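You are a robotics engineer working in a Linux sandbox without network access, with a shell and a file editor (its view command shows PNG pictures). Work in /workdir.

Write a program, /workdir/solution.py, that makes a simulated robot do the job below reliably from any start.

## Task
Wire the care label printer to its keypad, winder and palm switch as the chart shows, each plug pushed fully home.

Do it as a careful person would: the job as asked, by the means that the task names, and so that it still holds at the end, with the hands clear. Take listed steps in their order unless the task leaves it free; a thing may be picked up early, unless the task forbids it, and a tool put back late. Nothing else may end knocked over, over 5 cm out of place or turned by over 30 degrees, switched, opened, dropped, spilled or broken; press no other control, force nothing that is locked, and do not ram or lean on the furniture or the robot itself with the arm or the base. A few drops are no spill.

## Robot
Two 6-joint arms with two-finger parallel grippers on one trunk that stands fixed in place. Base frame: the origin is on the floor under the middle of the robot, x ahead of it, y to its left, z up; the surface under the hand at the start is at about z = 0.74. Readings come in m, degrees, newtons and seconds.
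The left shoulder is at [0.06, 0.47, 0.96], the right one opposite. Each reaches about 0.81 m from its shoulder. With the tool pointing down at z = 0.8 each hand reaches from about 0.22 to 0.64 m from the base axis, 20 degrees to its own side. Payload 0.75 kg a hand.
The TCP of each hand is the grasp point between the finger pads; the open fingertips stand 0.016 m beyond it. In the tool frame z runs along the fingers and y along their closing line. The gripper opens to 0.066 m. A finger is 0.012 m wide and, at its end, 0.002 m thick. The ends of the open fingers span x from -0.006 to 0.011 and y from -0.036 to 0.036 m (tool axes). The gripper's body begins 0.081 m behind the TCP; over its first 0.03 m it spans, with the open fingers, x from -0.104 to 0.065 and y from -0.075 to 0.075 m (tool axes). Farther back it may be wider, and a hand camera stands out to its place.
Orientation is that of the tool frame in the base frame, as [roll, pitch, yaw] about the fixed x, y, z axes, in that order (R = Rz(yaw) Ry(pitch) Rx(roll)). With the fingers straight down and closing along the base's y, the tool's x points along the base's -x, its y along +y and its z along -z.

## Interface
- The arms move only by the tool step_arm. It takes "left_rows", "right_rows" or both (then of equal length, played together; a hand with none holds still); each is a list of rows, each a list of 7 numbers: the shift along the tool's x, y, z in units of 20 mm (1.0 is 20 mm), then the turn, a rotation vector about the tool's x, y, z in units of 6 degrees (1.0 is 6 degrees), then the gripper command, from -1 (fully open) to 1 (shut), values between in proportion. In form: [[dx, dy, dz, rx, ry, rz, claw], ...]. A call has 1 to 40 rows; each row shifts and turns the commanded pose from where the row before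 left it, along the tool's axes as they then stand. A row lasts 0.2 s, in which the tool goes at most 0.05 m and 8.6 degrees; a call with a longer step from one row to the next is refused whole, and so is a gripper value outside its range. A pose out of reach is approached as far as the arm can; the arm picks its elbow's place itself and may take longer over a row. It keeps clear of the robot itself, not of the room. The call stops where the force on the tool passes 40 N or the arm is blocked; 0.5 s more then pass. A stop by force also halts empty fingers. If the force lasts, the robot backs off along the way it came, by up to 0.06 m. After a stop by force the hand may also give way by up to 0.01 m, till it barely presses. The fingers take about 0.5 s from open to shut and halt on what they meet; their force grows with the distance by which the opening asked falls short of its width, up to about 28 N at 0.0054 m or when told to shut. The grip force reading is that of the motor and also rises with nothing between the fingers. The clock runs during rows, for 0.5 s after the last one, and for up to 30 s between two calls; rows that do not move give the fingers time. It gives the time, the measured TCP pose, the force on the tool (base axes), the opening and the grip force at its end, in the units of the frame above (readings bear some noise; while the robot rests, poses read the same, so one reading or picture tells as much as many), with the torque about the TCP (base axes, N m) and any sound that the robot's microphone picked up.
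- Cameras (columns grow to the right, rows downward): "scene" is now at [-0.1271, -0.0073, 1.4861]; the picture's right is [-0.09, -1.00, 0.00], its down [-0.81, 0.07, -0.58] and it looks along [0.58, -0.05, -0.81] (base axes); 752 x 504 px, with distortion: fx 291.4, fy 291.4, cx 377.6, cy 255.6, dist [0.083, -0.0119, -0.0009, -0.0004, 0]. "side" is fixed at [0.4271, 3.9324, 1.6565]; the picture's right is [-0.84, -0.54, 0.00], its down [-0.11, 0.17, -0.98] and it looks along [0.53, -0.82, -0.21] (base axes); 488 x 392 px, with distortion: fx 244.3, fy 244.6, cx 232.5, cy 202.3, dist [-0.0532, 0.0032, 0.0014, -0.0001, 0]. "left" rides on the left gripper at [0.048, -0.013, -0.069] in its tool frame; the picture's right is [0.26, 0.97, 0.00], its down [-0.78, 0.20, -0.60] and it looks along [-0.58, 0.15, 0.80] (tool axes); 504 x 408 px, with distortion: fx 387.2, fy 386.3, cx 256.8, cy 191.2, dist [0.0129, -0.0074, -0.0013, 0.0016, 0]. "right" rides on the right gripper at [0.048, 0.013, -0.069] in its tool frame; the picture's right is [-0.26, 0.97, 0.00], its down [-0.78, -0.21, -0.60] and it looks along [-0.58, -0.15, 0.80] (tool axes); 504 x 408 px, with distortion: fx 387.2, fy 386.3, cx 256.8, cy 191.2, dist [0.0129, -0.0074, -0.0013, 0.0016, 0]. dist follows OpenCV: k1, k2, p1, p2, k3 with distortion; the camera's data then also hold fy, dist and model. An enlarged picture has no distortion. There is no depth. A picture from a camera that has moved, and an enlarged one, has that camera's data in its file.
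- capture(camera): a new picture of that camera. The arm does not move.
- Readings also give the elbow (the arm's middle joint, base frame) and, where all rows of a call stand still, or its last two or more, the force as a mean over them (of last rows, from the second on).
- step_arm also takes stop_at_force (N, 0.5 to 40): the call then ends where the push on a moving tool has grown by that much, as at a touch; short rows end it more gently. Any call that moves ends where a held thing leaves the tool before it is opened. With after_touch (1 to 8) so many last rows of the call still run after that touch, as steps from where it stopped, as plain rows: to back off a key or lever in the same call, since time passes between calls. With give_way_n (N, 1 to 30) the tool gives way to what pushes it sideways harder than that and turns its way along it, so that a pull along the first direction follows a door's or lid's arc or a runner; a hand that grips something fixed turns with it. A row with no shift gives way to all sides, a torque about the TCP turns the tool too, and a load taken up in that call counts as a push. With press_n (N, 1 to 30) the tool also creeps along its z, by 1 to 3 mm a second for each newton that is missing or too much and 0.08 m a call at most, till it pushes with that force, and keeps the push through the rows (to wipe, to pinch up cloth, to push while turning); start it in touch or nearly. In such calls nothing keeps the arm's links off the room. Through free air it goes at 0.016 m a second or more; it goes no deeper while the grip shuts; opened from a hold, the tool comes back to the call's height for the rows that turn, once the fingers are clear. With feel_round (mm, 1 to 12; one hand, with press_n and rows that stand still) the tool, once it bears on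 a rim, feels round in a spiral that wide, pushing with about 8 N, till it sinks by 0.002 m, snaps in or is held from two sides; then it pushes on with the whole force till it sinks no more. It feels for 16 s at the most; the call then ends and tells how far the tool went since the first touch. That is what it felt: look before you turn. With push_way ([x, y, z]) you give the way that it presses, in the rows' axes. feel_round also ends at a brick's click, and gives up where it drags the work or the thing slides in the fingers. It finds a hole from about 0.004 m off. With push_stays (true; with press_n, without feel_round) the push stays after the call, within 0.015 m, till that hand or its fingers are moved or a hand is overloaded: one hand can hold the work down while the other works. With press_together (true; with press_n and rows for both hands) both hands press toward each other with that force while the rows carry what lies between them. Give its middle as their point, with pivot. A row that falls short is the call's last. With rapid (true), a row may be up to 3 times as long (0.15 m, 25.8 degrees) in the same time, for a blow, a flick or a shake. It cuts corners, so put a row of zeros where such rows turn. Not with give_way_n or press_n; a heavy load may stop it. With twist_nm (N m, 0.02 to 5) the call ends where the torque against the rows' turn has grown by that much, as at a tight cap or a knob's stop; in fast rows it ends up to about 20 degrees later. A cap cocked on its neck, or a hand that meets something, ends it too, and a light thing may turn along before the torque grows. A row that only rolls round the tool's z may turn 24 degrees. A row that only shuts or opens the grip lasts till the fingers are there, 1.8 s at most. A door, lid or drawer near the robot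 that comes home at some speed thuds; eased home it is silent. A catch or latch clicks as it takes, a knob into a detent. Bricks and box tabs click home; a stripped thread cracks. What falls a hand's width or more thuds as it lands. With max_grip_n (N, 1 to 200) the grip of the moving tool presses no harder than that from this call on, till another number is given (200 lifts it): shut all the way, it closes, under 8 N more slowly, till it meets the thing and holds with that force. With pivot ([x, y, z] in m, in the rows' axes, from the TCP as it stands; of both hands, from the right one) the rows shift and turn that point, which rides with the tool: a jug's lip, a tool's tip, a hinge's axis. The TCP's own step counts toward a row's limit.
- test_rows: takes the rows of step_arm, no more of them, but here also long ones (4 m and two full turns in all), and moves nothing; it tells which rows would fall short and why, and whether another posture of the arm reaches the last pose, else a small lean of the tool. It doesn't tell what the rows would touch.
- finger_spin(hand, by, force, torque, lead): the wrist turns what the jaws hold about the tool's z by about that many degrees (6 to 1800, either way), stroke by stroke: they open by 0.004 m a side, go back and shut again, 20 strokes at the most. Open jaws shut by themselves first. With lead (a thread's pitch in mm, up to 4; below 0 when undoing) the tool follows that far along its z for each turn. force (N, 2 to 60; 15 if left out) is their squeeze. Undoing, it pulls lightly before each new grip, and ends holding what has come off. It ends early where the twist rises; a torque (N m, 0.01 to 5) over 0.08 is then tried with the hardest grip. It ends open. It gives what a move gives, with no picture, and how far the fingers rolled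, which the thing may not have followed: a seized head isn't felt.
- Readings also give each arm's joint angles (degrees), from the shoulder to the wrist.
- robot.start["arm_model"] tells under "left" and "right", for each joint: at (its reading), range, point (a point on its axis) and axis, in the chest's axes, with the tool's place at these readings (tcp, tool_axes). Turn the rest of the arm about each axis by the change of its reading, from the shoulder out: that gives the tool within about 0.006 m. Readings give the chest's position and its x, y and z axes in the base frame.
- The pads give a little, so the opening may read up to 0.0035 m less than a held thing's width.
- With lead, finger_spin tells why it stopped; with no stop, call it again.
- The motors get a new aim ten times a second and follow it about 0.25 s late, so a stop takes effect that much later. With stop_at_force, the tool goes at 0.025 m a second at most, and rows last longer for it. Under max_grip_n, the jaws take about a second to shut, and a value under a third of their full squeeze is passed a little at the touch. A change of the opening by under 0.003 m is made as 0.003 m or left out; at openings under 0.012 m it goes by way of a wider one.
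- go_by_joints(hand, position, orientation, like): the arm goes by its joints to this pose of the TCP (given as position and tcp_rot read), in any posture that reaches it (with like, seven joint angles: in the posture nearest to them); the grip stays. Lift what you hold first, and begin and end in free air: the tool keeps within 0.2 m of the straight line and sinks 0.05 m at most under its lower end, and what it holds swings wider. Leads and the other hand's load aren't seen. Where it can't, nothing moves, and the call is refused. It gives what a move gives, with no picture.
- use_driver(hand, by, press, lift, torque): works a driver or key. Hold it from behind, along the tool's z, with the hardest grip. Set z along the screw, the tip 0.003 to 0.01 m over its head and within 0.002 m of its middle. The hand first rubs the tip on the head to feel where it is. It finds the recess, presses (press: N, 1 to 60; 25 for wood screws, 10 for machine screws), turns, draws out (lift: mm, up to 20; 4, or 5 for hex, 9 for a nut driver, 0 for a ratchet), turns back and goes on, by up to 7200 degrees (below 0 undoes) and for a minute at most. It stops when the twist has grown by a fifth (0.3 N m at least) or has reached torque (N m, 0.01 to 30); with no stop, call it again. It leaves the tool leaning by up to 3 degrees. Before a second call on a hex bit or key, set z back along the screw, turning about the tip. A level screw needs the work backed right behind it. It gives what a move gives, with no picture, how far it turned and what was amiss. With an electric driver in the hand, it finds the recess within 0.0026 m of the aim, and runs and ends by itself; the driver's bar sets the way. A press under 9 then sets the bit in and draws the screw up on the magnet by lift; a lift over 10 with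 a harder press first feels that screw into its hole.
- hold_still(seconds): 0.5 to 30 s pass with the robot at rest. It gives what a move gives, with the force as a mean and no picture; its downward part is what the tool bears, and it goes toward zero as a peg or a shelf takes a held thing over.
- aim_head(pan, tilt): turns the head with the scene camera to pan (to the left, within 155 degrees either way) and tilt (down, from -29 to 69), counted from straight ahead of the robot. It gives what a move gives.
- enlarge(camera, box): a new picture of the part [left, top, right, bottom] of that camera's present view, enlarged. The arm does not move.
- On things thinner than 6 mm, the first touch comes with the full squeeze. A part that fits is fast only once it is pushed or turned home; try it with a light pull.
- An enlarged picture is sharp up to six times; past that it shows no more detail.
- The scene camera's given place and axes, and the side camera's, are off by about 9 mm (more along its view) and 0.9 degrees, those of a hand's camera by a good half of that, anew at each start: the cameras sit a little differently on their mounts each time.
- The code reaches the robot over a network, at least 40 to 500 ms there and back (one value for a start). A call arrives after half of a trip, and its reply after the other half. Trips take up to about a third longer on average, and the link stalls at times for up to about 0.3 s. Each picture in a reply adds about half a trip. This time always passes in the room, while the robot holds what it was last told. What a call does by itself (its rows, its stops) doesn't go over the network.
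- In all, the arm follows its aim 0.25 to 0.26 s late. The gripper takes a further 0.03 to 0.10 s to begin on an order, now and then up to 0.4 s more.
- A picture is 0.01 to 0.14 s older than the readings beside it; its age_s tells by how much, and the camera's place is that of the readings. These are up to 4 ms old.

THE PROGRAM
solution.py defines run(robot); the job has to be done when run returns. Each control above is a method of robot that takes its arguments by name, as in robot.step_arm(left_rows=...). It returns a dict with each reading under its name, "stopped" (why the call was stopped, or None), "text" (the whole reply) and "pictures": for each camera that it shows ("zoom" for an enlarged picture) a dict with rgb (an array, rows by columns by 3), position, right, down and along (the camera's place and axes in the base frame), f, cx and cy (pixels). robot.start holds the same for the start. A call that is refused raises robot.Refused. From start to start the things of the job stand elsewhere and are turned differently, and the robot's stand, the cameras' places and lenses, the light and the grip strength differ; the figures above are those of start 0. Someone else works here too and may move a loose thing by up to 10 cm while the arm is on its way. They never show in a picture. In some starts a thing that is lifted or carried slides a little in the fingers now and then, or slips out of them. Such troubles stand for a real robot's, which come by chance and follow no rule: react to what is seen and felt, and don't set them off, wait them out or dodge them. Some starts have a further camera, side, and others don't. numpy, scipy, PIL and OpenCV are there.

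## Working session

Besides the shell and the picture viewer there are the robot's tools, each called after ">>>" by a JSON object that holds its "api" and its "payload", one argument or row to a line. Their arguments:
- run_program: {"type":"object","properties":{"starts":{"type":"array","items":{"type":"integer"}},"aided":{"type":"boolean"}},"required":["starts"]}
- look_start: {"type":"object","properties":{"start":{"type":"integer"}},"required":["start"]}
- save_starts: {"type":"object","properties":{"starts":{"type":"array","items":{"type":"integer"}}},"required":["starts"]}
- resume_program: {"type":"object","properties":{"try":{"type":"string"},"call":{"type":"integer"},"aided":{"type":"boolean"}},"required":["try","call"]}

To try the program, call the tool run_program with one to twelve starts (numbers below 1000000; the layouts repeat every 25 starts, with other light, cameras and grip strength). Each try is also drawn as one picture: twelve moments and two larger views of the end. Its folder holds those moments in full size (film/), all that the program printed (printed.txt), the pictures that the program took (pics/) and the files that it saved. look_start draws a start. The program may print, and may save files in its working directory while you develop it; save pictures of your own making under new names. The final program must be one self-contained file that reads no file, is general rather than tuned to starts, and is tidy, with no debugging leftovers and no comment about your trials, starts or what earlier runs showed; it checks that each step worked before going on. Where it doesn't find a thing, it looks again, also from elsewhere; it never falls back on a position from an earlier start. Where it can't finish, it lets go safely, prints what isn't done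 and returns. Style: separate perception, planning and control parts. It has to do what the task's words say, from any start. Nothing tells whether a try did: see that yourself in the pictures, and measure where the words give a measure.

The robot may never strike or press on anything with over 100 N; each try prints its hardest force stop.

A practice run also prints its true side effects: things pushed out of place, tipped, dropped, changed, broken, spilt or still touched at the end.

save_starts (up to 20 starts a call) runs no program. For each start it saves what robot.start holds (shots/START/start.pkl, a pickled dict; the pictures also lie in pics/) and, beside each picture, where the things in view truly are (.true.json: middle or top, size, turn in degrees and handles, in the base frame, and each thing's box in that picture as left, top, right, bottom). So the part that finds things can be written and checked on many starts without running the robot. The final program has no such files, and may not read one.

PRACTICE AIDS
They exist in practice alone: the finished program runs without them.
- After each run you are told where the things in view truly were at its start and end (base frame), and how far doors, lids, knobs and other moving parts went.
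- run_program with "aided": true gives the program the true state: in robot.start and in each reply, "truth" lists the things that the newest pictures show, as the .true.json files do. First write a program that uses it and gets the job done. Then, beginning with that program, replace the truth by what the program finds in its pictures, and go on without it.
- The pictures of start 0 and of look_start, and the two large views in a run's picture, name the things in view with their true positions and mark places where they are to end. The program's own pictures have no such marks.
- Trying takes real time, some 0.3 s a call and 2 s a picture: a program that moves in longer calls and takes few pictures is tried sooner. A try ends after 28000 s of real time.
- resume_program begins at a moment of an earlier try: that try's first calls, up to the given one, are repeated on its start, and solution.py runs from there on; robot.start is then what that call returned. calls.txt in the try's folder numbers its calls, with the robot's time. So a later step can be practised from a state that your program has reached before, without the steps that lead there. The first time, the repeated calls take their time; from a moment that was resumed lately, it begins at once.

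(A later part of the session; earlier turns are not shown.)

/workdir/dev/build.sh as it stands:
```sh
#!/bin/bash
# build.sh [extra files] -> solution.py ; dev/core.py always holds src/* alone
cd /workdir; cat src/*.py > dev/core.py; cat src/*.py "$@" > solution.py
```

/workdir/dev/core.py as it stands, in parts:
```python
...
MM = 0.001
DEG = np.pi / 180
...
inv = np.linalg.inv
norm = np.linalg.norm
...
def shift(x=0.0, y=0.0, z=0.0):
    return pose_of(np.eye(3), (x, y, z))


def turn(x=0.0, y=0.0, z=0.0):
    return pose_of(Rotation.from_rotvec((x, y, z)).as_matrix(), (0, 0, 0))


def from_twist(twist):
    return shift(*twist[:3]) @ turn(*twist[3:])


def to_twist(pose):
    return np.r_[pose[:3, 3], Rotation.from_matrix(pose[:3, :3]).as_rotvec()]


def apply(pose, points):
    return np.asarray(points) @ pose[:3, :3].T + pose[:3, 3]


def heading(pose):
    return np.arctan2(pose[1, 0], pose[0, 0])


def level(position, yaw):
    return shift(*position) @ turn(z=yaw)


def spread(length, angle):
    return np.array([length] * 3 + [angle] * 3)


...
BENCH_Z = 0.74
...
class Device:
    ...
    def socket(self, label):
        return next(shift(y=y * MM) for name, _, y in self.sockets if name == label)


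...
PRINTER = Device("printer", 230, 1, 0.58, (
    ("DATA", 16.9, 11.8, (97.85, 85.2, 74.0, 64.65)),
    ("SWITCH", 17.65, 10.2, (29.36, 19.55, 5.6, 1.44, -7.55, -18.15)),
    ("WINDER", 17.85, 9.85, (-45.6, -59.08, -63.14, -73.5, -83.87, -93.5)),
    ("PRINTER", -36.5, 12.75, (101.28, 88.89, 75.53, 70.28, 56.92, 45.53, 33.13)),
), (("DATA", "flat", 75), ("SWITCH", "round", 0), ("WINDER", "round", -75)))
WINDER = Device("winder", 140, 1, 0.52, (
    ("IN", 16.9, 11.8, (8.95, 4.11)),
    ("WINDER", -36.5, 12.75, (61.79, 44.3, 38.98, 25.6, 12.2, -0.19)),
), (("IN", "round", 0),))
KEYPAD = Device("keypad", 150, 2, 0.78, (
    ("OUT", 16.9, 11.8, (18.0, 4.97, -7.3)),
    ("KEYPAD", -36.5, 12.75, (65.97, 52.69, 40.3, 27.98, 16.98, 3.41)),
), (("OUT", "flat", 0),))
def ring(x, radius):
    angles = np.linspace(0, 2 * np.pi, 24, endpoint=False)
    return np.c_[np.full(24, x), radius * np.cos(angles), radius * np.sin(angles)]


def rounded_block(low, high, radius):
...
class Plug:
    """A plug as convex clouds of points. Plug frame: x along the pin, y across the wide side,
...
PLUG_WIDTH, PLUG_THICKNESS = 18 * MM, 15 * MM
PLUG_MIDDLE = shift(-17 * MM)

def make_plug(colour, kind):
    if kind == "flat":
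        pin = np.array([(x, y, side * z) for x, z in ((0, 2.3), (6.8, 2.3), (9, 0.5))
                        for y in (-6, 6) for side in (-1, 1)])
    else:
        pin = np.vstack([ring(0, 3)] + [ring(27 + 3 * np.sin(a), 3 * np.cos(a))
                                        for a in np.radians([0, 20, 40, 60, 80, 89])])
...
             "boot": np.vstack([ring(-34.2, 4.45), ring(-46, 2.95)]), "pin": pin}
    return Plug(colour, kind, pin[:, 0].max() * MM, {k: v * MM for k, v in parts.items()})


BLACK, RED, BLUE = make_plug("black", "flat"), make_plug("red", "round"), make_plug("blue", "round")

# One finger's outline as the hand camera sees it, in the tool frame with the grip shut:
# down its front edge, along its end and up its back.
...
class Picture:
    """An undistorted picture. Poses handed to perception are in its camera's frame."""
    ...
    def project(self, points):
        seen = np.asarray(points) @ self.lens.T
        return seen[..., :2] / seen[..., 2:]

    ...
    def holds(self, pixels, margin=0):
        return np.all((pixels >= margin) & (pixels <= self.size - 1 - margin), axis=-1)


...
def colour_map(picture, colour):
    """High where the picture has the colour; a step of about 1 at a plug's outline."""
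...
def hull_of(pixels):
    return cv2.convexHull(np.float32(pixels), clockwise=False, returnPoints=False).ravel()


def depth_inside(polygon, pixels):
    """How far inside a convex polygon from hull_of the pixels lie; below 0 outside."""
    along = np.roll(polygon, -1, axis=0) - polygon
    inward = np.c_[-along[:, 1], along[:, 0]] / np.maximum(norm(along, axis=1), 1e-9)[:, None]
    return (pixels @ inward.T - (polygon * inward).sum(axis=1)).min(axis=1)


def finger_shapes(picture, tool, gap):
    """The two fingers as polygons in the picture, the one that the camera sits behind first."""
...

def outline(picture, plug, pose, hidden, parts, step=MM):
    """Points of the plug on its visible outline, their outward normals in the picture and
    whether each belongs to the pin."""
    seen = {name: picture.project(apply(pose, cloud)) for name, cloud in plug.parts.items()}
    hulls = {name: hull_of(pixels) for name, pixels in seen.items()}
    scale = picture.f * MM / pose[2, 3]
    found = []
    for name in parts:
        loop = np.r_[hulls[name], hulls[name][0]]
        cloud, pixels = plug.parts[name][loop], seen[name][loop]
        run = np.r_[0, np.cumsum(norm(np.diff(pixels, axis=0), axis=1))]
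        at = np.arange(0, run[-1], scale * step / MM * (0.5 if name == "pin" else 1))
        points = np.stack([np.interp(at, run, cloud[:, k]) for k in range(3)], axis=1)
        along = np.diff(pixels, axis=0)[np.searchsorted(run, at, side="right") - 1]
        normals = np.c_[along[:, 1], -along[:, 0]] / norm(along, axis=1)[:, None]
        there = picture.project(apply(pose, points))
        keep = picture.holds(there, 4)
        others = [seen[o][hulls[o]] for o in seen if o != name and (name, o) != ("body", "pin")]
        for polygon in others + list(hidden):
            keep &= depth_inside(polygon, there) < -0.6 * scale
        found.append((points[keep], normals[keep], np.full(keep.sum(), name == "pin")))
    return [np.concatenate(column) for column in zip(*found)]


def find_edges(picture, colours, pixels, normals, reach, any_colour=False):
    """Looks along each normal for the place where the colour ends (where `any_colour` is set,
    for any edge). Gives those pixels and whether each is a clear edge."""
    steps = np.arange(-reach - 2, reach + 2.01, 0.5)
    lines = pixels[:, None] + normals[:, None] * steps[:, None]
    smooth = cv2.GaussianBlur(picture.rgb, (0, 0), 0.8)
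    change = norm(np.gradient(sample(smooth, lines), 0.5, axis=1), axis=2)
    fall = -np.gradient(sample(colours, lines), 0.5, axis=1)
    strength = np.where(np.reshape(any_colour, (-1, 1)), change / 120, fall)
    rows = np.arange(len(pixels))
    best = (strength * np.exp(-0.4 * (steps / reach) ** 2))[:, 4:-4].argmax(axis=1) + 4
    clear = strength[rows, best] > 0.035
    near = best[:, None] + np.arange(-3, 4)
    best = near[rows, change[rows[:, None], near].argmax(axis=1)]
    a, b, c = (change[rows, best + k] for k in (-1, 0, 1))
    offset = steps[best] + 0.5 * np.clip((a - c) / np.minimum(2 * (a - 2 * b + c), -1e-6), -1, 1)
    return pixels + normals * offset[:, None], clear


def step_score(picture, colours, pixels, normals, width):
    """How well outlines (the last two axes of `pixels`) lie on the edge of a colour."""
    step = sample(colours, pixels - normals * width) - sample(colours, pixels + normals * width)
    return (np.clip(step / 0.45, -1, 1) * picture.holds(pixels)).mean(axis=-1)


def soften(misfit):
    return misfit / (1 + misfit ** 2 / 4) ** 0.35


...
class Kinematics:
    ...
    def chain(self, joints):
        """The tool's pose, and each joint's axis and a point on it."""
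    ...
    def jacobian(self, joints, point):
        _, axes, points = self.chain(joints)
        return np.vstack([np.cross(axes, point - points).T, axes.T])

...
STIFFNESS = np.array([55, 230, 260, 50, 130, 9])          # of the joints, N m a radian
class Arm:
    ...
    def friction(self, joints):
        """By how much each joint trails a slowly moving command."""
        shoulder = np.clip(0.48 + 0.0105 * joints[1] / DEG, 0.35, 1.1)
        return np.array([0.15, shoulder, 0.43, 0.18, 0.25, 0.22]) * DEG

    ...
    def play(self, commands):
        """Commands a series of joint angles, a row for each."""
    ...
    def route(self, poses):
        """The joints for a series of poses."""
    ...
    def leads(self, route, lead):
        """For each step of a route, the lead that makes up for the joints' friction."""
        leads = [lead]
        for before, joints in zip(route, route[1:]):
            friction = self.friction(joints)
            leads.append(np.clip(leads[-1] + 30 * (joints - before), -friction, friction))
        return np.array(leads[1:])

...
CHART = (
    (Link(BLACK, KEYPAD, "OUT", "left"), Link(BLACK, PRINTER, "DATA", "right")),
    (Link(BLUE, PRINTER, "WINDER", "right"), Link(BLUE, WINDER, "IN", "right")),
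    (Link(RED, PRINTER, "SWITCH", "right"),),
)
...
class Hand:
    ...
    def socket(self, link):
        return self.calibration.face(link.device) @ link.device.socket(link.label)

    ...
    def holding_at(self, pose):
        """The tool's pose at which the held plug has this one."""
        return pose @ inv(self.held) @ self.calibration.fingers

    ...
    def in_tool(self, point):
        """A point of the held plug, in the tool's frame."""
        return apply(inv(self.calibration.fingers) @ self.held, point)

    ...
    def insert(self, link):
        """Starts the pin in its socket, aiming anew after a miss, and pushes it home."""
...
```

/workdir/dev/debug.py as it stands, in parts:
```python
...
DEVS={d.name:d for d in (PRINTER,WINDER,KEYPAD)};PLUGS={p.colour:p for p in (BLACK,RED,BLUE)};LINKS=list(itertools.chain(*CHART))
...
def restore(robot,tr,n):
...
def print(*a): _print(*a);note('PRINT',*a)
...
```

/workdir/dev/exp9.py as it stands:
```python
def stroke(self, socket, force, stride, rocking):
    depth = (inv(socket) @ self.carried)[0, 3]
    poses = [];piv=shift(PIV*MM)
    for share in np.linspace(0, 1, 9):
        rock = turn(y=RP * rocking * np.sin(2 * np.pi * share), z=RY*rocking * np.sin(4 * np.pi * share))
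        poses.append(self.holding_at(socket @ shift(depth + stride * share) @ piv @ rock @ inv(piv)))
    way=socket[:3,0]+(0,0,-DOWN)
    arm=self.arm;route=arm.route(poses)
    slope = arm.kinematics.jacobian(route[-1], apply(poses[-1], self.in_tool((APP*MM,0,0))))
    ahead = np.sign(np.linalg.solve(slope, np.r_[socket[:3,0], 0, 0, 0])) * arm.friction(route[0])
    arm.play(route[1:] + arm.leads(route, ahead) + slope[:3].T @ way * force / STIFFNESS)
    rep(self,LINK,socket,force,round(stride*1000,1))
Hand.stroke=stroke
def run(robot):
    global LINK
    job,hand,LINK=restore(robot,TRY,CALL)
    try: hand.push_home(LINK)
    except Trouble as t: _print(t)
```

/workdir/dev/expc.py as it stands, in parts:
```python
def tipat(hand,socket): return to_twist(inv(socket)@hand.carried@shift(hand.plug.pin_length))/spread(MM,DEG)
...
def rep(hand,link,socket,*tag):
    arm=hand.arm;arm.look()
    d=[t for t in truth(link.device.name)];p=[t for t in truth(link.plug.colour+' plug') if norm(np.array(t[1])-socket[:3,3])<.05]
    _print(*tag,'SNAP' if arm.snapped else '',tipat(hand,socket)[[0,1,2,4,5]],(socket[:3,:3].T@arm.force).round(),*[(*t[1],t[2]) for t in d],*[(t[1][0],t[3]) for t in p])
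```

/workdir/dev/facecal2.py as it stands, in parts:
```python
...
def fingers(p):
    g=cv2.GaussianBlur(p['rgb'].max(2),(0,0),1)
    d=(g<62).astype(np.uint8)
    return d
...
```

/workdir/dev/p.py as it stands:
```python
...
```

>>> {"api": "resume_program", "payload": {
  "try": "019_start3",
  "call": 72,
  "aided": true
}}

```text
start 3: the program ran to its end; ended at 177 s after 18 calls; force stops 0; side effects: cl black a is still touched; cl keypad is still touched; picture: runs/020_start3/film.png
truly, at the start (base frame, m): black lead middle [0.271, -0.007, 0.743]; black plug middle [0.341, 0.101, 0.747], turned -79.0 degrees; black plug middle [0.377, -0.08, 0.747], turned -79.0 degrees; blue lead middle [0.348, -0.291, 0.743]; blue plug middle [0.438, -0.208, 0.747], turned -88.0 degrees; blue plug middle [0.443, -0.368, 0.747], turned -88.0 degrees; red lead middle [0.312, -0.29, 0.743]; red plug middle [0.443, -0.146, 0.747], turned -92.0 degrees; label winder middle [0.587, -0.369, 0.807], turned -82.0 degrees; palm switch middle [0.409, -0.47, 0.77], turned -92.0 degrees; label keypad middle [0.551, 0.078, 0.782], turned -83.0 degrees; care label printer middle [0.586, -0.149, 0.82], turned -83.0 degrees
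truly, at the end (base frame, m): black lead middle [0.342, 0.0, 0.758]; black plug middle [0.478, 0.069, 0.786], turned -83.0 degrees; black plug middle [0.377, -0.081, 0.747], turned -81.0 degrees; blue lead middle [0.348, -0.291, 0.743]; blue plug middle [0.438, -0.208, 0.747], turned -88.0 degrees; blue plug middle [0.443, -0.368, 0.747], turned -88.0 degrees; red lead middle [0.312, -0.29, 0.743]; red plug middle [0.443, -0.146, 0.747], turned -92.0 degrees; label keypad middle [0.561, 0.079, 0.782], turned -83.0 degrees; care label printer middle [0.586, -0.149, 0.82], turned -83.0 degrees; palm switch middle [0.409, -0.47, 0.77], turned -92.0 degrees; label winder middle [0.587, -0.369, 0.807], turned -82.0 degrees; wiring chart middle [0.784, -0.119, 0.935], turned -89.0 degrees
2.0 2.0  [ 2.4 -0.3 -0.3 -0.  -0. ] [-14.  13.   2.] (0.551, 0.078, 0.782, -83.0) (0.466, 89)
2.0 1.5  [ 2.8 -0.4 -0.3 -0.1 -0.5] [-13.  12.   2.] (0.551, 0.078, 0.782, -83.0) (0.466, 89)
5.0 0.9  [ 3.6  0.7 -0.1 -0.4 -0.7] [-15.  10.   2.] (0.551, 0.078, 0.782, -83.0) (0.467, 90)
8.0 1.2  [ 5.   0.6 -0.3 -0.5 -0.2] [-20.  12.   5.] (0.551, 0.078, 0.782, -83.0) (0.468, 90)
8.0 2.0  [ 5.1  0.5 -0.3 -0.2 -0.2] [-24.  16.   8.] (0.551, 0.078, 0.782, -83.0) (0.468, 89)
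9.5 0.6  [ 5.4  0.7 -0.3 -0.2 -0.2] [-20.  10.   7.] (0.552, 0.078, 0.782, -83.0) (0.468, 89)
11.0 0.7  [ 5.7  0.8 -0.3 -0.5 -0.1] [-23.  11.   6.] (0.552, 0.078, 0.782, -83.0) (0.468, 89)
12.5 0.8  [10.7  1.6  0.3 -0.7 -0.7] [-25.  11.   7.] (0.556, 0.079, 0.782, -83.0) (0.473, 88)
12.5 2.0  [15.9  1.   0.4 -1.  -0.6] [-22.   8.   6.] (0.561, 0.079, 0.782, -83.0) (0.478, 88)
the plug slips or the keypad gives way
```

```bash
cd /workdir && echo "TRY='019_start3';CALL=72;PIV=4;RP=2;RY=1;DOWN=.35;APP=5" > dev/p.py; dev/build.sh dev/debug.py dev/expc.py dev/exp9.py dev/p.py
```

```text
(no output)
```

>>> {"api": "resume_program", "payload": {
  "try": "019_start3",
  "call": 72,
  "aided": true
}}

```text
start 3: the program ran to its end; ended at 177 s after 18 calls; force stops 0; side effects: cl black a is still touched; cl keypad is still touched; picture: runs/021_start3/film.png
truly, at the start (base frame, m): black lead middle [0.271, -0.007, 0.743]; black plug middle [0.341, 0.101, 0.747], turned -79.0 degrees; black plug middle [0.377, -0.08, 0.747], turned -79.0 degrees; blue lead middle [0.348, -0.291, 0.743]; blue plug middle [0.438, -0.208, 0.747], turned -88.0 degrees; blue plug middle [0.443, -0.368, 0.747], turned -88.0 degrees; red lead middle [0.312, -0.29, 0.743]; red plug middle [0.443, -0.146, 0.747], turned -92.0 degrees; label winder middle [0.587, -0.369, 0.807], turned -82.0 degrees; palm switch middle [0.409, -0.47, 0.77], turned -92.0 degrees; label keypad middle [0.551, 0.078, 0.782], turned -83.0 degrees; care label printer middle [0.586, -0.149, 0.82], turned -83.0 degrees
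truly, at the end (base frame, m): black lead middle [0.342, 0.0, 0.757]; black plug middle [0.478, 0.07, 0.786], turned -84.0 degrees; black plug middle [0.377, -0.08, 0.747], turned -81.0 degrees; blue lead middle [0.348, -0.291, 0.743]; blue plug middle [0.438, -0.208, 0.747], turned -88.0 degrees; blue plug middle [0.443, -0.368, 0.747], turned -88.0 degrees; red lead middle [0.312, -0.29, 0.743]; red plug middle [0.443, -0.146, 0.747], turned -92.0 degrees; label keypad middle [0.561, 0.079, 0.782], turned -83.0 degrees; care label printer middle [0.586, -0.149, 0.82], turned -83.0 degrees; palm switch middle [0.409, -0.47, 0.77], turned -92.0 degrees; label winder middle [0.587, -0.369, 0.807], turned -82.0 degrees; wiring chart middle [0.784, -0.119, 0.935], turned -89.0 degrees
2.0 2.0  [ 2.5 -0.4 -0.4  0.1 -0.4] [-14.  13.   3.] (0.551, 0.078, 0.782, -83.0) (0.466, 89)
2.0 1.6  [ 2.8 -0.5 -0.4 -0.  -0.3] [-12.  12.   2.] (0.551, 0.078, 0.782, -83.0) (0.466, 89)
5.0 0.8  [ 3.3  0.5 -0.4 -0.5 -0.8] [-13.   9.   2.] (0.551, 0.078, 0.782, -83.0) (0.466, 90)
8.0 1.0  [ 5.   0.5 -0.3 -0.4 -0.1] [-20.  13.   5.] (0.551, 0.078, 0.782, -83.0) (0.468, 90)
8.0 2.0  [ 5.1  0.5 -0.2  0.1 -0.5] [-24.  17.   7.] (0.551, 0.078, 0.782, -83.0) (0.468, 89)
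9.5 0.6  [ 5.5  0.7 -0.  -0.2 -0.3] [-23.  13.   5.] (0.552, 0.078, 0.782, -83.0) (0.468, 89)
11.0 0.9  [ 5.7  0.8 -0.1 -0.3 -0.1] [-23.  12.   4.] (0.552, 0.078, 0.782, -83.0) (0.468, 89)
12.5 0.7  [11.2  1.9 -0.1 -0.9 -0.6] [-22.  11.   5.] (0.557, 0.079, 0.782, -83.0) (0.473, 89)
12.5 2.0  [15.9  1.8  0.4 -1.  -0.7] [-23.   9.   4.] (0.561, 0.079, 0.782, -83.0) (0.478, 88)
the plug slips or the keypad gives way
```

```bash
cd /workdir; echo "TRY='019_start3';CALL=100;PIV=-17;RP=2;RY=1;DOWN=.35;APP=5" > dev/p.py; dev/build.sh dev/debug.py dev/expc.py dev/exp9.py dev/p.py
```

```text
(no output)
```

>>> {"api": "resume_program", "payload": {
  "try": "019_start3",
  "call": 100,
  "aided": true
}}

```text
start 3: the program ran to its end; ended at 224 s after 16 calls; force stops 0; side effects: cl black a is still touched; picture: runs/022_start3/film.png
truly, at the start (base frame, m): black lead middle [0.271, -0.007, 0.743]; black plug middle [0.341, 0.101, 0.747], turned -79.0 degrees; black plug middle [0.377, -0.08, 0.747], turned -79.0 degrees; blue lead middle [0.348, -0.291, 0.743]; blue plug middle [0.438, -0.208, 0.747], turned -88.0 degrees; blue plug middle [0.443, -0.368, 0.747], turned -88.0 degrees; red lead middle [0.312, -0.29, 0.743]; red plug middle [0.443, -0.146, 0.747], turned -92.0 degrees; label winder middle [0.587, -0.369, 0.807], turned -82.0 degrees; palm switch middle [0.409, -0.47, 0.77], turned -92.0 degrees; label keypad middle [0.551, 0.078, 0.782], turned -83.0 degrees; care label printer middle [0.586, -0.149, 0.82], turned -83.0 degrees
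truly, at the end (base frame, m): black lead middle [0.35, 0.003, 0.754]; black plug middle [0.49, 0.07, 0.784], turned -82.0 degrees; black plug middle [0.378, -0.08, 0.747], turned -85.0 degrees; blue lead middle [0.348, -0.291, 0.743]; blue plug middle [0.438, -0.208, 0.747], turned -88.0 degrees; blue plug middle [0.443, -0.368, 0.747], turned -88.0 degrees; red lead middle [0.312, -0.29, 0.743]; red plug middle [0.443, -0.146, 0.747], turned -92.0 degrees; label keypad middle [0.57, 0.08, 0.782], turned -84.0 degrees; care label printer middle [0.586, -0.149, 0.82], turned -83.0 degrees; palm switch middle [0.409, -0.47, 0.77], turned -92.0 degrees; label winder middle [0.587, -0.369, 0.807], turned -82.0 degrees; wiring chart middle [0.784, -0.119, 0.935], turned -89.0 degrees
2.0 2.0  [ 2.2 -0.3 -0.5  0.4 -0.4] [-11.  13.   5.] (0.56, 0.078, 0.782, -83.0) (0.476, 92)
5.0 0.8  [ 2.6 -0.3 -0.6  0.  -0.7] [-13.  11.   3.] (0.56, 0.078, 0.782, -83.0) (0.477, 93)
8.0 0.9  [ 3.6 -0.2 -0.7  0.  -0.6] [-21.  14.   8.] (0.56, 0.078, 0.782, -83.0) (0.477, 93)
9.5 1.5  [ 4.  -0.3 -0.9  0.4 -0.9] [-20.  11.   5.] (0.56, 0.078, 0.782, -83.0) (0.478, 93)
11.0 0.9  [ 5.1  0.  -0.9 -0.  -1. ] [-20.  10.   5.] (0.561, 0.078, 0.782, -83.0) (0.479, 93)
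11.0 1.5  [ 8.   0.6 -1.   0.2 -0.5] [-21.  11.   6.] (0.563, 0.079, 0.782, -83.0) (0.482, 93)
11.0 2.0  [12.   1.8 -0.7 -0.  -1. ] [-22.  13.   8.] (0.567, 0.079, 0.782, -84.0) (0.485, 93)
11.0 2.0  [16.4  1.5 -0.8  0.1  0. ] [-23.  12.   8.] (0.57, 0.08, 0.782, -84.0) (0.49, 93)
the plug slips or the keypad gives way
```

```bash
cd /workdir && echo "TRY='019_start3';CALL=100;PIV=4;RP=2;RY=1;DOWN=.35;APP=5" > dev/p.py; dev/build.sh dev/debug.py dev/expc.py dev/exp9.py dev/p.py
```

```text
(no output)
```

>>> {"api": "resume_program", "payload": {
  "try": "019_start3",
  "call": 100,
  "aided": true
}}

```text
start 3: the program ran to its end; ended at 217 s after 12 calls; force stops 0; side effects: cl black a is still touched; picture: runs/023_start3/film.png
truly, at the start (base frame, m): black lead middle [0.271, -0.007, 0.743]; black plug middle [0.341, 0.101, 0.747], turned -79.0 degrees; black plug middle [0.377, -0.08, 0.747], turned -79.0 degrees; blue lead middle [0.348, -0.291, 0.743]; blue plug middle [0.438, -0.208, 0.747], turned -88.0 degrees; blue plug middle [0.443, -0.368, 0.747], turned -88.0 degrees; red lead middle [0.312, -0.29, 0.743]; red plug middle [0.443, -0.146, 0.747], turned -92.0 degrees; label winder middle [0.587, -0.369, 0.807], turned -82.0 degrees; palm switch middle [0.409, -0.47, 0.77], turned -92.0 degrees; label keypad middle [0.551, 0.078, 0.782], turned -83.0 degrees; care label printer middle [0.586, -0.149, 0.82], turned -83.0 degrees
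truly, at the end (base frame, m): black lead middle [0.346, 0.003, 0.754]; black plug middle [0.484, 0.072, 0.784], turned -83.0 degrees; black plug middle [0.378, -0.081, 0.747], turned -85.0 degrees; blue lead middle [0.348, -0.291, 0.743]; blue plug middle [0.438, -0.208, 0.747], turned -88.0 degrees; blue plug middle [0.443, -0.368, 0.747], turned -88.0 degrees; red lead middle [0.312, -0.29, 0.743]; red plug middle [0.443, -0.146, 0.747], turned -92.0 degrees; label keypad middle [0.562, 0.079, 0.782], turned -84.0 degrees; care label printer middle [0.586, -0.149, 0.82], turned -83.0 degrees; palm switch middle [0.409, -0.47, 0.77], turned -92.0 degrees; label winder middle [0.587, -0.369, 0.807], turned -82.0 degrees; wiring chart middle [0.784, -0.119, 0.935], turned -89.0 degrees
2.0 2.0  [ 2.2 -0.3 -0.4  0.3 -0.6] [-12.  11.   3.] (0.56, 0.078, 0.782, -83.0) (0.476, 92)
5.0 0.6  [ 2.8 -0.1 -0.5  0.1 -0.9] [-12.   8.   1.] (0.56, 0.078, 0.782, -83.0) (0.477, 93)
8.0 1.1  [ 3.7  0.1 -0.6  0.  -0.8] [-18.  12.   7.] (0.56, 0.078, 0.782, -83.0) (0.478, 93)
9.5 1.4  [ 4.2  0.  -0.6  0.1 -1.1] [-18.  10.   6.] (0.56, 0.078, 0.782, -83.0) (0.478, 93)
11.0 0.9  [ 4.8  0.4 -0.5  0.2 -1.3] [-21.  10.   7.] (0.56, 0.078, 0.782, -83.0) (0.479, 93)
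12.5 1.1 SNAP [10.7  3.1 -0.7 -0.1 -1. ] [-20.   8.   5.] (0.562, 0.079, 0.782, -84.0) (0.484, 93)
```

```bash
cd /workdir && cat > dev/exp10.py <<'EOF'
def stroke(self, socket, force, stride, RP,RY,PIV,DOWN,SIDE):
    depth = (inv(socket) @ self.carried)[0, 3]
    poses = [];piv=shift(PIV*MM);rocking=DEG
    for share in np.linspace(0, 1, 9):
        rock = turn(y=RP * rocking * np.sin(2 * np.pi * share), z=RY*rocking * np.sin(4 * np.pi * share))
        poses.append(self.holding_at(socket @ shift(depth + stride * share) @ piv @ rock @ inv(piv)))
    way=socket[:3,:3]@(1,SIDE,-DOWN)
    arm=self.arm;route=arm.route(poses)
    slope = arm.kinematics.jacobian(route[-1], apply(poses[-1], self.in_tool((0,0,0))))
    ahead = np.sign(np.linalg.solve(slope, np.r_[socket[:3,0], 0, 0, 0])) * arm.friction(route[0])
    arm.play(route[1:] + arm.leads(route, ahead) + slope[:3].T @ way * force / STIFFNESS)
def run(robot):
    # push the keypad about by the seated plug, to learn the sliding force
    job,hand,link=restore(robot,TRY,CALL);arm=hand.arm;socket=hand.socket(link)
    for F in (2,5,7,8,9,10,11,12,13,14,15,16):
        for _ in range(1 if F<8 else 2):
            stroke(hand,socket,F,.5*MM,*PAR)
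            if arm.snapped: break
        if F>7: rep(hand,link,socket,F)
        if arm.snapped or tipat(hand,socket)[0]>20: break
EOF
echo "TRY='019_start3';CALL=100;PAR=(2,1,4,0,0)" > dev/p.py; dev/build.sh dev/debug.py dev/expc.py dev/exp10.py dev/p.py
```

```text
(no output)
```

>>> {"api": "resume_program", "payload": {
  "try": "019_start3",
  "call": 100,
  "aided": true
}}

```text
start 3: the program ran to its end; ended at 215 s after 8 calls; force stops 0; side effects: cl black a is still touched; picture: runs/024_start3/film.png
truly, at the start (base frame, m): black lead middle [0.271, -0.007, 0.743]; black plug middle [0.341, 0.101, 0.747], turned -79.0 degrees; black plug middle [0.377, -0.08, 0.747], turned -79.0 degrees; blue lead middle [0.348, -0.291, 0.743]; blue plug middle [0.438, -0.208, 0.747], turned -88.0 degrees; blue plug middle [0.443, -0.368, 0.747], turned -88.0 degrees; red lead middle [0.312, -0.29, 0.743]; red plug middle [0.443, -0.146, 0.747], turned -92.0 degrees; label winder middle [0.587, -0.369, 0.807], turned -82.0 degrees; palm switch middle [0.409, -0.47, 0.77], turned -92.0 degrees; label keypad middle [0.551, 0.078, 0.782], turned -83.0 degrees; care label printer middle [0.586, -0.149, 0.82], turned -83.0 degrees
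truly, at the end (base frame, m): black lead middle [0.348, 0.005, 0.756]; black plug middle [0.487, 0.073, 0.785], turned -83.0 degrees; black plug middle [0.378, -0.08, 0.747], turned -87.0 degrees; blue lead middle [0.348, -0.291, 0.743]; blue plug middle [0.438, -0.208, 0.747], turned -88.0 degrees; blue plug middle [0.443, -0.368, 0.747], turned -88.0 degrees; red lead middle [0.312, -0.29, 0.743]; red plug middle [0.443, -0.146, 0.747], turned -92.0 degrees; label keypad middle [0.565, 0.081, 0.782], turned -85.0 degrees; care label printer middle [0.586, -0.149, 0.82], turned -83.0 degrees; palm switch middle [0.409, -0.47, 0.77], turned -92.0 degrees; label winder middle [0.587, -0.369, 0.807], turned -82.0 degrees; wiring chart middle [0.784, -0.119, 0.935], turned -89.0 degrees
8  [ 8.9  2.5  0.7 -0.1 -0.7] [-17.  11.   2.] (0.564, 0.08, 0.782, -84.0) (0.482, 91)
9 SNAP [13.6  3.9  0.7 -0.2 -0.7] [-19.  12.   2.] (0.565, 0.081, 0.782, -85.0) (0.487, 91)
```

```bash
cd /workdir && echo "TRY='019_start3';CALL=100;PAR=(2,1,4,0.5,0)" > dev/p.py; dev/build.sh dev/debug.py dev/expc.py dev/exp10.py dev/p.py
```

```text
(no output)
```

>>> {"api": "resume_program", "payload": {
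  "try": "019_start3",
  "call": 100,
  "aided": true
}}

```text
start 3: the program ran to its end; ended at 226 s after 14 calls; force stops 0; side effects: cl black a is still touched; picture: runs/025_start3/film.png
truly, at the start (base frame, m): black lead middle [0.271, -0.007, 0.743]; black plug middle [0.341, 0.101, 0.747], turned -79.0 degrees; black plug middle [0.377, -0.08, 0.747], turned -79.0 degrees; blue lead middle [0.348, -0.291, 0.743]; blue plug middle [0.438, -0.208, 0.747], turned -88.0 degrees; blue plug middle [0.443, -0.368, 0.747], turned -88.0 degrees; red lead middle [0.312, -0.29, 0.743]; red plug middle [0.443, -0.146, 0.747], turned -92.0 degrees; label winder middle [0.587, -0.369, 0.807], turned -82.0 degrees; palm switch middle [0.409, -0.47, 0.77], turned -92.0 degrees; label keypad middle [0.551, 0.078, 0.782], turned -83.0 degrees; care label printer middle [0.586, -0.149, 0.82], turned -83.0 degrees
truly, at the end (base frame, m): black lead middle [0.346, 0.003, 0.754]; black plug middle [0.484, 0.07, 0.784], turned -83.0 degrees; black plug middle [0.377, -0.08, 0.747], turned -84.0 degrees; blue lead middle [0.348, -0.291, 0.743]; blue plug middle [0.438, -0.208, 0.747], turned -88.0 degrees; blue plug middle [0.443, -0.368, 0.747], turned -88.0 degrees; red lead middle [0.312, -0.29, 0.743]; red plug middle [0.443, -0.146, 0.747], turned -92.0 degrees; label keypad middle [0.562, 0.079, 0.782], turned -84.0 degrees; care label printer middle [0.586, -0.149, 0.82], turned -83.0 degrees; palm switch middle [0.409, -0.47, 0.77], turned -92.0 degrees; label winder middle [0.587, -0.369, 0.807], turned -82.0 degrees; wiring chart middle [0.784, -0.119, 0.935], turned -89.0 degrees
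8  [ 5.1  0.  -0.4  0.1 -0.6] [-17.  11.   6.] (0.56, 0.078, 0.782, -83.0) (0.478, 92)
9  [ 5.9  0.3 -0.7  0.2 -0.7] [-18.  10.   7.] (0.56, 0.078, 0.782, -83.0) (0.478, 92)
10  [10.3  2.1 -0.8 -0.1 -0.3] [-19.  11.  10.] (0.562, 0.079, 0.782, -84.0) (0.482, 93)
11 SNAP [12.   2.  -0.9 -0.  -1.1] [-21.  11.  10.] (0.562, 0.079, 0.782, -84.0) (0.484, 93)
```

```bash
cd /workdir; python3 - <<'EOF'
import cv2,numpy as np
fs=['019_start3/dbg/059','019_start3/dbg/061','019_start4/dbg/116']
ims=[cv2.imread(f'runs/{f}.jpg')[::-1,::-1][220:816,270:740] for f in fs]
im=np.hstack(ims).astype(np.float32);cv2.imwrite('v/a.png',np.uint8(255*(im/255)**.65))
EOF
```

```text
(no output)
```

View /workdir/v/a.png

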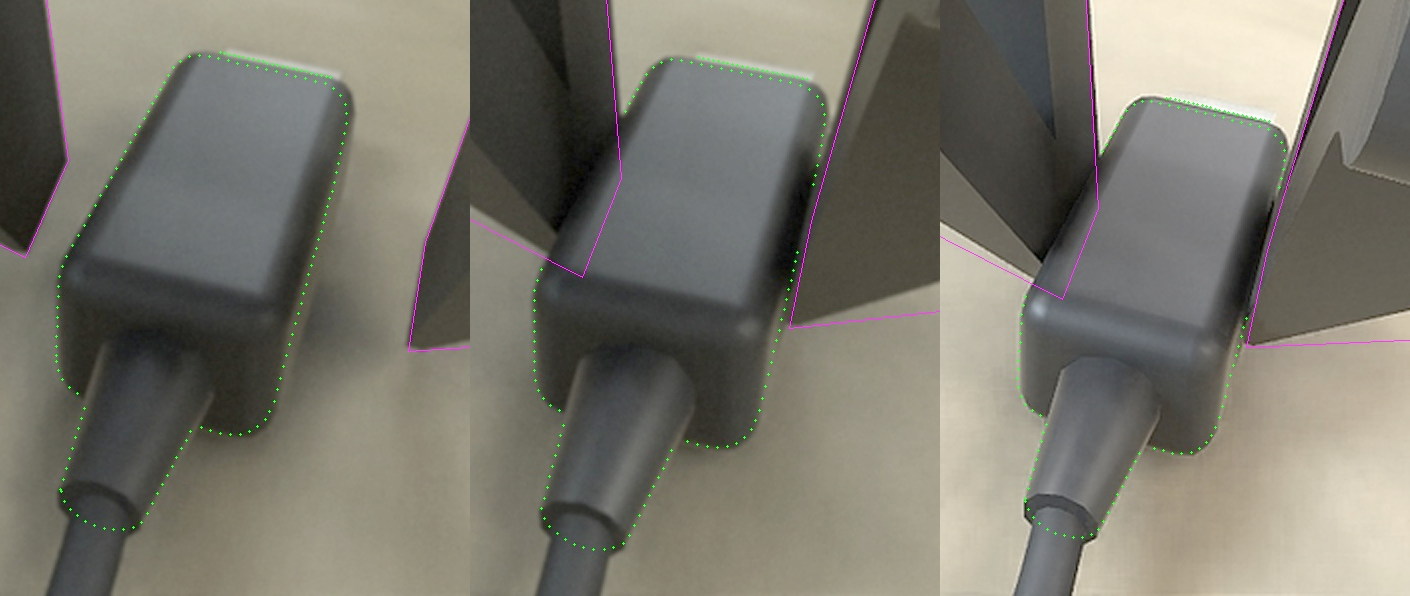

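```bash
cd /workdir && python3 - <<'EOF'
s=open('src/25_plugmodel.py').read()
a=s.index('def make_plug');b=s.index('# One finger')
s=s[:a]+'''def make_plug(colour, kind):
    """The flat kind's short blade hardly shows behind the body, so it has no cloud."""
    parts = {"body": rounded_block((-34.2, -8.9, -7.4), (0, 8.9, 7.4), 3.25),
             "boot": np.vstack([ring(-34.2, 4.45), ring(-46, 2.95)]),
             "cord": np.vstack([ring(-46, 2.0), ring(-52, 2.0)])}
    if kind == "round":
        parts["pin"] = np.vstack([ring(0, 3)] + [ring(27 + 3 * np.sin(a), 3 * np.cos(a))
                                                 for a in np.radians([0, 20, 40, 60, 80, 89])])
    return Plug(colour, kind, {"round": 30, "flat": 9}[kind] * MM,
                {name: cloud * MM for name, cloud in parts.items()})


BLACK, RED, BLUE = make_plug("black", "flat"), make_plug("red", "round"), make_plug("blue", "round")

'''+s[b:]
open('src/25_plugmodel.py','w').write(s)

s=open('src/40_plugs.py').read()
a=s.index('def outline(');b=s.index('def find_edges(')
s=s[:a]+'''def outline(picture, plug, pose, hidden, with_pin=False, step=MM):
    """Points of the plug on its visible outline, their outward normals in the picture and
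    whether each belongs to the pin."""
    seen = {name: picture.project(apply(pose, cloud)) for name, cloud in plug.parts.items()}
    hulls = {name: hull_of(pixels) for name, pixels in seen.items()}
    scale = picture.f * MM / pose[2, 3]
    found = []
    for name in ("body", "boot", "pin") if with_pin and "pin" in seen else ("body", "boot"):
        loop = np.r_[hulls[name], hulls[name][0]]
        cloud, pixels = plug.parts[name][loop], seen[name][loop]
        run = np.r_[0, np.cumsum(norm(np.diff(pixels, axis=0), axis=1))]
        at = np.arange(0, run[-1], scale * step / MM * (0.5 if name == "pin" else 1))
        points = np.stack([np.interp(at, run, cloud[:, k]) for k in range(3)], axis=1)
        along = np.diff(pixels, axis=0)[np.searchsorted(run, at, side="right") - 1]
        normals = np.c_[along[:, 1], -along[:, 0]] / norm(along, axis=1)[:, None]
        there = picture.project(apply(pose, points))
        keep = picture.holds(there, 4)
        others = [seen[o][hulls[o]] for o in seen if o != name and (name, o) != ("body", "pin")]
        for polygon in others + list(hidden):
            keep &= depth_inside(polygon, there) < -0.6 * scale
        found.append((points[keep], normals[keep], np.full(keep.sum(), name == "pin")))
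    return [np.concatenate(column) for column in zip(*found)]


'''+s[b:]
open('src/40_plugs.py','w').write(s.rstrip()+'\n\n\n')

open('src/45_plugfit.py','w').write('''class PlugFinder:
    """Fits one kind of plug to a picture, of which some polygons are hidden by the fingers."""

    def __init__(self, picture, plug, hidden):
        self.picture, self.plug, self.hidden = picture, plug, hidden
        self.colours = colour_map(picture, plug.colour)

    def _slide(self, guess, shifts):
        """The best of some shifts of a guess, with its score."""
        picture = self.picture
        points, normals, _ = outline(picture, self.plug, guess, self.hidden, step=1.5 * MM)
        if len(points) < 20:
            return 0.0, guess
        pixels = picture.project(apply(guess, points + shifts[:, None]))
        width = 1.0 + picture.f * MM / guess[2, 3]
        scores = step_score(picture, self.colours, pixels, normals, width) - norm(shifts, axis=1)
        return scores.max(), guess @ shift(*shifts[scores.argmax()])

    def _refine(self, guess, doubt, with_pin):
        picture, twist = self.picture, np.zeros(6)
        scale = picture.f * MM / guess[2, 3]

        def posed(twist):
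            return guess @ PLUG_MIDDLE @ from_twist(twist) @ inv(PLUG_MIDDLE)

        for reach in (2.5, 1.5, 1.0, 0.7):
            points, normals, pin = outline(picture, self.plug, posed(twist), self.hidden,
                                           with_pin and reach < 1.5)
            if len(points) < 25:
                return posed(twist), 0.0
            pixels = picture.project(apply(posed(twist), points))
            found, clear = find_edges(picture, self.colours, pixels, normals,
                                      max(2.0, reach * scale), pin)
            slack = max(0.5, 0.25 * reach * scale)

            def misfit(twist):
                off = ((picture.project(apply(posed(twist), points)) - found) * normals).sum(axis=1)
                return np.r_[soften(off * clear / slack) / 2, twist / doubt]

            solved = least_squares(misfit, twist, x_scale=doubt, max_nfev=15)
            twist = solved.x
        return posed(twist), (clear & (np.abs(solved.fun[:-6]) < 0.9))[~pin].mean()

    def fit(self, guesses, search, doubt, with_pin=True):
        """The plug's pose and the share of its visible outline that agrees with it. One of the
        guesses is right to within `search` (mm along its axes) and a twist's spread `doubt`."""
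        shifts = np.array(list(itertools.product(*(range(-s, s + 1) for s in search)))) * MM
        slid = sorted((self._slide(guess, shifts) for guess in guesses), key=lambda s: -s[0])
        fits = [self._refine(pose, doubt, with_pin) for score, pose in slid[:4] if score > 0.25]
        return max(fits, key=lambda fit: fit[1], default=(guesses[0], 0.0))

    def on_bench(self, camera):
        """The plugs that lie on the bench, as poses in the base frame: patches of the plug's
        colour and size are tried in all directions."""
        bench = float(np.median(self.colours))
        masked = self.colours.copy()
        for polygon in self.hidden:
            cv2.fillConvexPoly(masked, np.int32(polygon), bench)
        top_view = np.array([[MM, 0, 0.1], [0, MM, -0.7], [0, 0, BENCH_Z + 0.01], [0, 0, 1]])
        above = cv2.warpPerspective(masked, self.picture.lens @ inv(camera)[:3] @ top_view,
                                    (600, 1200), borderValue=bench,
                                    flags=cv2.INTER_LINEAR | cv2.WARP_INVERSE_MAP)
        thick = cv2.morphologyEx(above, cv2.MORPH_OPEN, disc(11))
        alone = thick - cv2.morphologyEx(thick, cv2.MORPH_OPEN, disc(35))
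        _, _, stats, middles = cv2.connectedComponentsWithStats(np.uint8(alone > 0.35))
        found = []
        for area, middle in zip(stats[1:, cv2.CC_STAT_AREA], middles[1:]):
            if 250 < area < 2200:
                x, y = (top_view @ np.r_[middle, 1])[:2]
                guesses = [inv(camera) @ lying_at(x, y, yaw) for yaw in np.arange(0, 360, 12) * DEG]
                pose, share = self.fit(guesses, (6, 3, 0), ON_BENCH)
                if share > 0.72:
                    found.append(camera @ pose)
        return found


def disc(size):
    return cv2.getStructuringElement(cv2.MORPH_ELLIPSE, (size, size))


def lying_at(x, y, yaw):
    """The pose of a plug that lies flat on the bench with its middle at x, y."""
    return level((x, y, BENCH_Z + PLUG_THICKNESS / 2), yaw) @ inv(PLUG_MIDDLE)


def turned(pose, x=0.0, y=0.0, z=0.0):
    """A plug's pose, turned about its middle."""
    return pose @ PLUG_MIDDLE @ turn(x, y, z) @ inv(PLUG_MIDDLE)


ON_BENCH = np.array([5 * MM, 5 * MM, 2 * MM, 2 * DEG, 2 * DEG, 10 * DEG])
IN_HAND = np.array([2 * MM, 0.7 * MM, 2 * MM, 2 * DEG, 4 * DEG, 2 * DEG])
IN_SOCKET = np.array([5 * MM, 0.7 * MM, 0.5 * MM, 2 * DEG, 1.5 * DEG, 1.5 * DEG])


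''')
EOF
cat src/[1-7]*.py > dev/core.py
cat > dev/t_fit.py <<'EOF'
import pickle,sys,cv2,numpy as np,glob,time
sys.path.insert(0,'dev')
from core import *
np.set_printoptions(precision=2, suppress=True, linewidth=220)
PL={p.colour:p for p in (BLACK,RED,BLUE)};DEVS={d.name:d for d in (PRINTER,WINDER,KEYPAD)}
def pic(s): return Picture(dict(rgb=s['rgb'],f=s['f'],cx=s['cx'],cy=s['cy']))
R={};t0=time.time();n=0
for d in sorted(sum([glob.glob(f'runs/{a}*') for a in sys.argv[1:]],[])):
  for s in pickle.load(open(d+'/shots.pkl','rb')):
    if s['tag']!='plug': continue
    P=pic(s);pl=PL[s['colour']];F=PlugFinder(P,pl,finger_shapes(P,s['fingers'],s['gap']+(MM if s['held'] else 0)));w=s['camera']@s['pose'];n+=1
    if s['held']:
        pose,sh=F.fit([turned(s['pose'],y=a*DEG) for a in range(-45,46,6)],(5,0,5),IN_HAND);k='held'
        v=to_twist(inv(s['pose'])@pose)/spread(MM,DEG)
    elif w[2,3]<.76:
        g=inv(s['camera'])@lying_at(*(w@PLUG_MIDDLE)[:2,3],heading(w))
        pose,sh=F.fit([turned(g,z=a*DEG)@shift(.003,-.004) for a in (-12,0,12)],(10,10,0),ON_BENCH);k='bench';v=to_twist(inv(g)@pose)/spread(MM,DEG)
    elif s['gap']>.05:
        so=min([s['faces'][l.device.name]@l.device.socket(l.label) for l in itertools.chain(*CHART) if l.device.name in s['faces']],key=lambda p:norm(p[:3,3]-w[:3,3]))
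        g=inv(s['camera'])@so
        pose,sh=F.fit([g@turn(y=-a*DEG)@shift(-d) for a in (0,5,10,16) for d in np.arange(0,pl.pin_length,4*MM) if a==0 or pl.pin_length-d<.012],(2,1,0),IN_SOCKET,False);k='sock' if s['share']>.5 else 'empty';v=to_twist(inv(g)@pose)/spread(MM,DEG)
    else: continue
    R.setdefault((k,pl.kind),[]).append(np.r_[v,sh])
    if (sh<.85)!=(k=='empty') or (k!='empty' and abs(v[4])>2.5) or (k=='empty' and sh>.4): print(d[5:],s['n'],k,pl.kind,round(s['share'],2),round(sh,2),v)
for k,v in sorted(R.items()): print(k,len(v),np.median(v,0),np.std(v,0))
print((time.time()-t0)/n)
EOF
python3 dev/t_fit.py 019
```

```text
019_start1 59 held flat 0.88 0.99 [ 0.83 -0.02  0.29 -0.21 -3.03 -0.43]
019_start1 90 sock flat 0.9 0.93 [ 0.74  0.4  -0.31 -1.59 -3.08 -0.52]
019_start1 148 sock flat 0.88 0.94 [ 1.22 -0.41 -0.34  1.71 -2.52  1.3 ]
019_start3 61 held flat 0.77 0.94 [ 0.77 -0.16  0.49 -1.22 -3.82 -0.86]
019_start3 64 held flat 0.63 0.78 [  0.42  -0.69   1.26   1.   -13.88  -2.23]
019_start3 67 held flat 0.81 0.98 [ 0.03 -0.41  2.08 -2.06 -7.25 -1.25]
019_start3 89 sock flat 0.85 0.91 [-5.71  0.11 -0.1  -0.56 -5.21 -3.82]
019_start3 115 sock flat 0.59 0.93 [ 2.47 -0.85 -1.54  2.82 -5.34 -6.04]
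019_start4 116 held flat 0.65 0.93 [ 1.07 -0.13  0.56 -1.04 -4.66 -0.9 ]
('bench', 'flat') 24 [-0.02 -0.01  0.1   0.05 -0.29 -0.07  1.  ] [0.24 0.07 0.5  1.2  0.63 0.21 0.04]
('bench', 'round') 36 [-0.01  0.    0.37  0.47  0.01 -0.01  1.  ] [0.08 0.03 0.46 0.81 0.25 0.02 0.03]
('empty', 'flat') 8 [-0. -0. -0. -0. -0. -0.  0.] [0.65 0.58 0.09 0.26 6.18 0.74 0.08]
('empty', 'round') 12 [ 0.  0.  0. -0.  0.  0.  0.] [0. 0. 0. 0. 0. 0. 0.]
('held', 'flat') 36 [ 0.06 -0.   -0.01  0.01 -0.21 -0.02  0.99] [0.3  0.14 0.42 0.57 2.73 0.47 0.04]
('held', 'round') 48 [ 0.04 -0.   -0.02  0.   -0.04  0.    0.99] [0.06 0.01 0.05 0.08 0.09 0.02 0.02]
('sock', 'flat') 10 [ 0.04  0.    0.19 -0.08 -0.98 -0.12  0.92] [2.04 0.36 0.59 1.35 1.86 2.2  0.01]
('sock', 'round') 12 [0.26 0.16 0.39 1.7  0.47 0.05 0.99] [0.25 0.1  0.11 0.64 0.19 0.19 0.02]
0.09445929653430112
```

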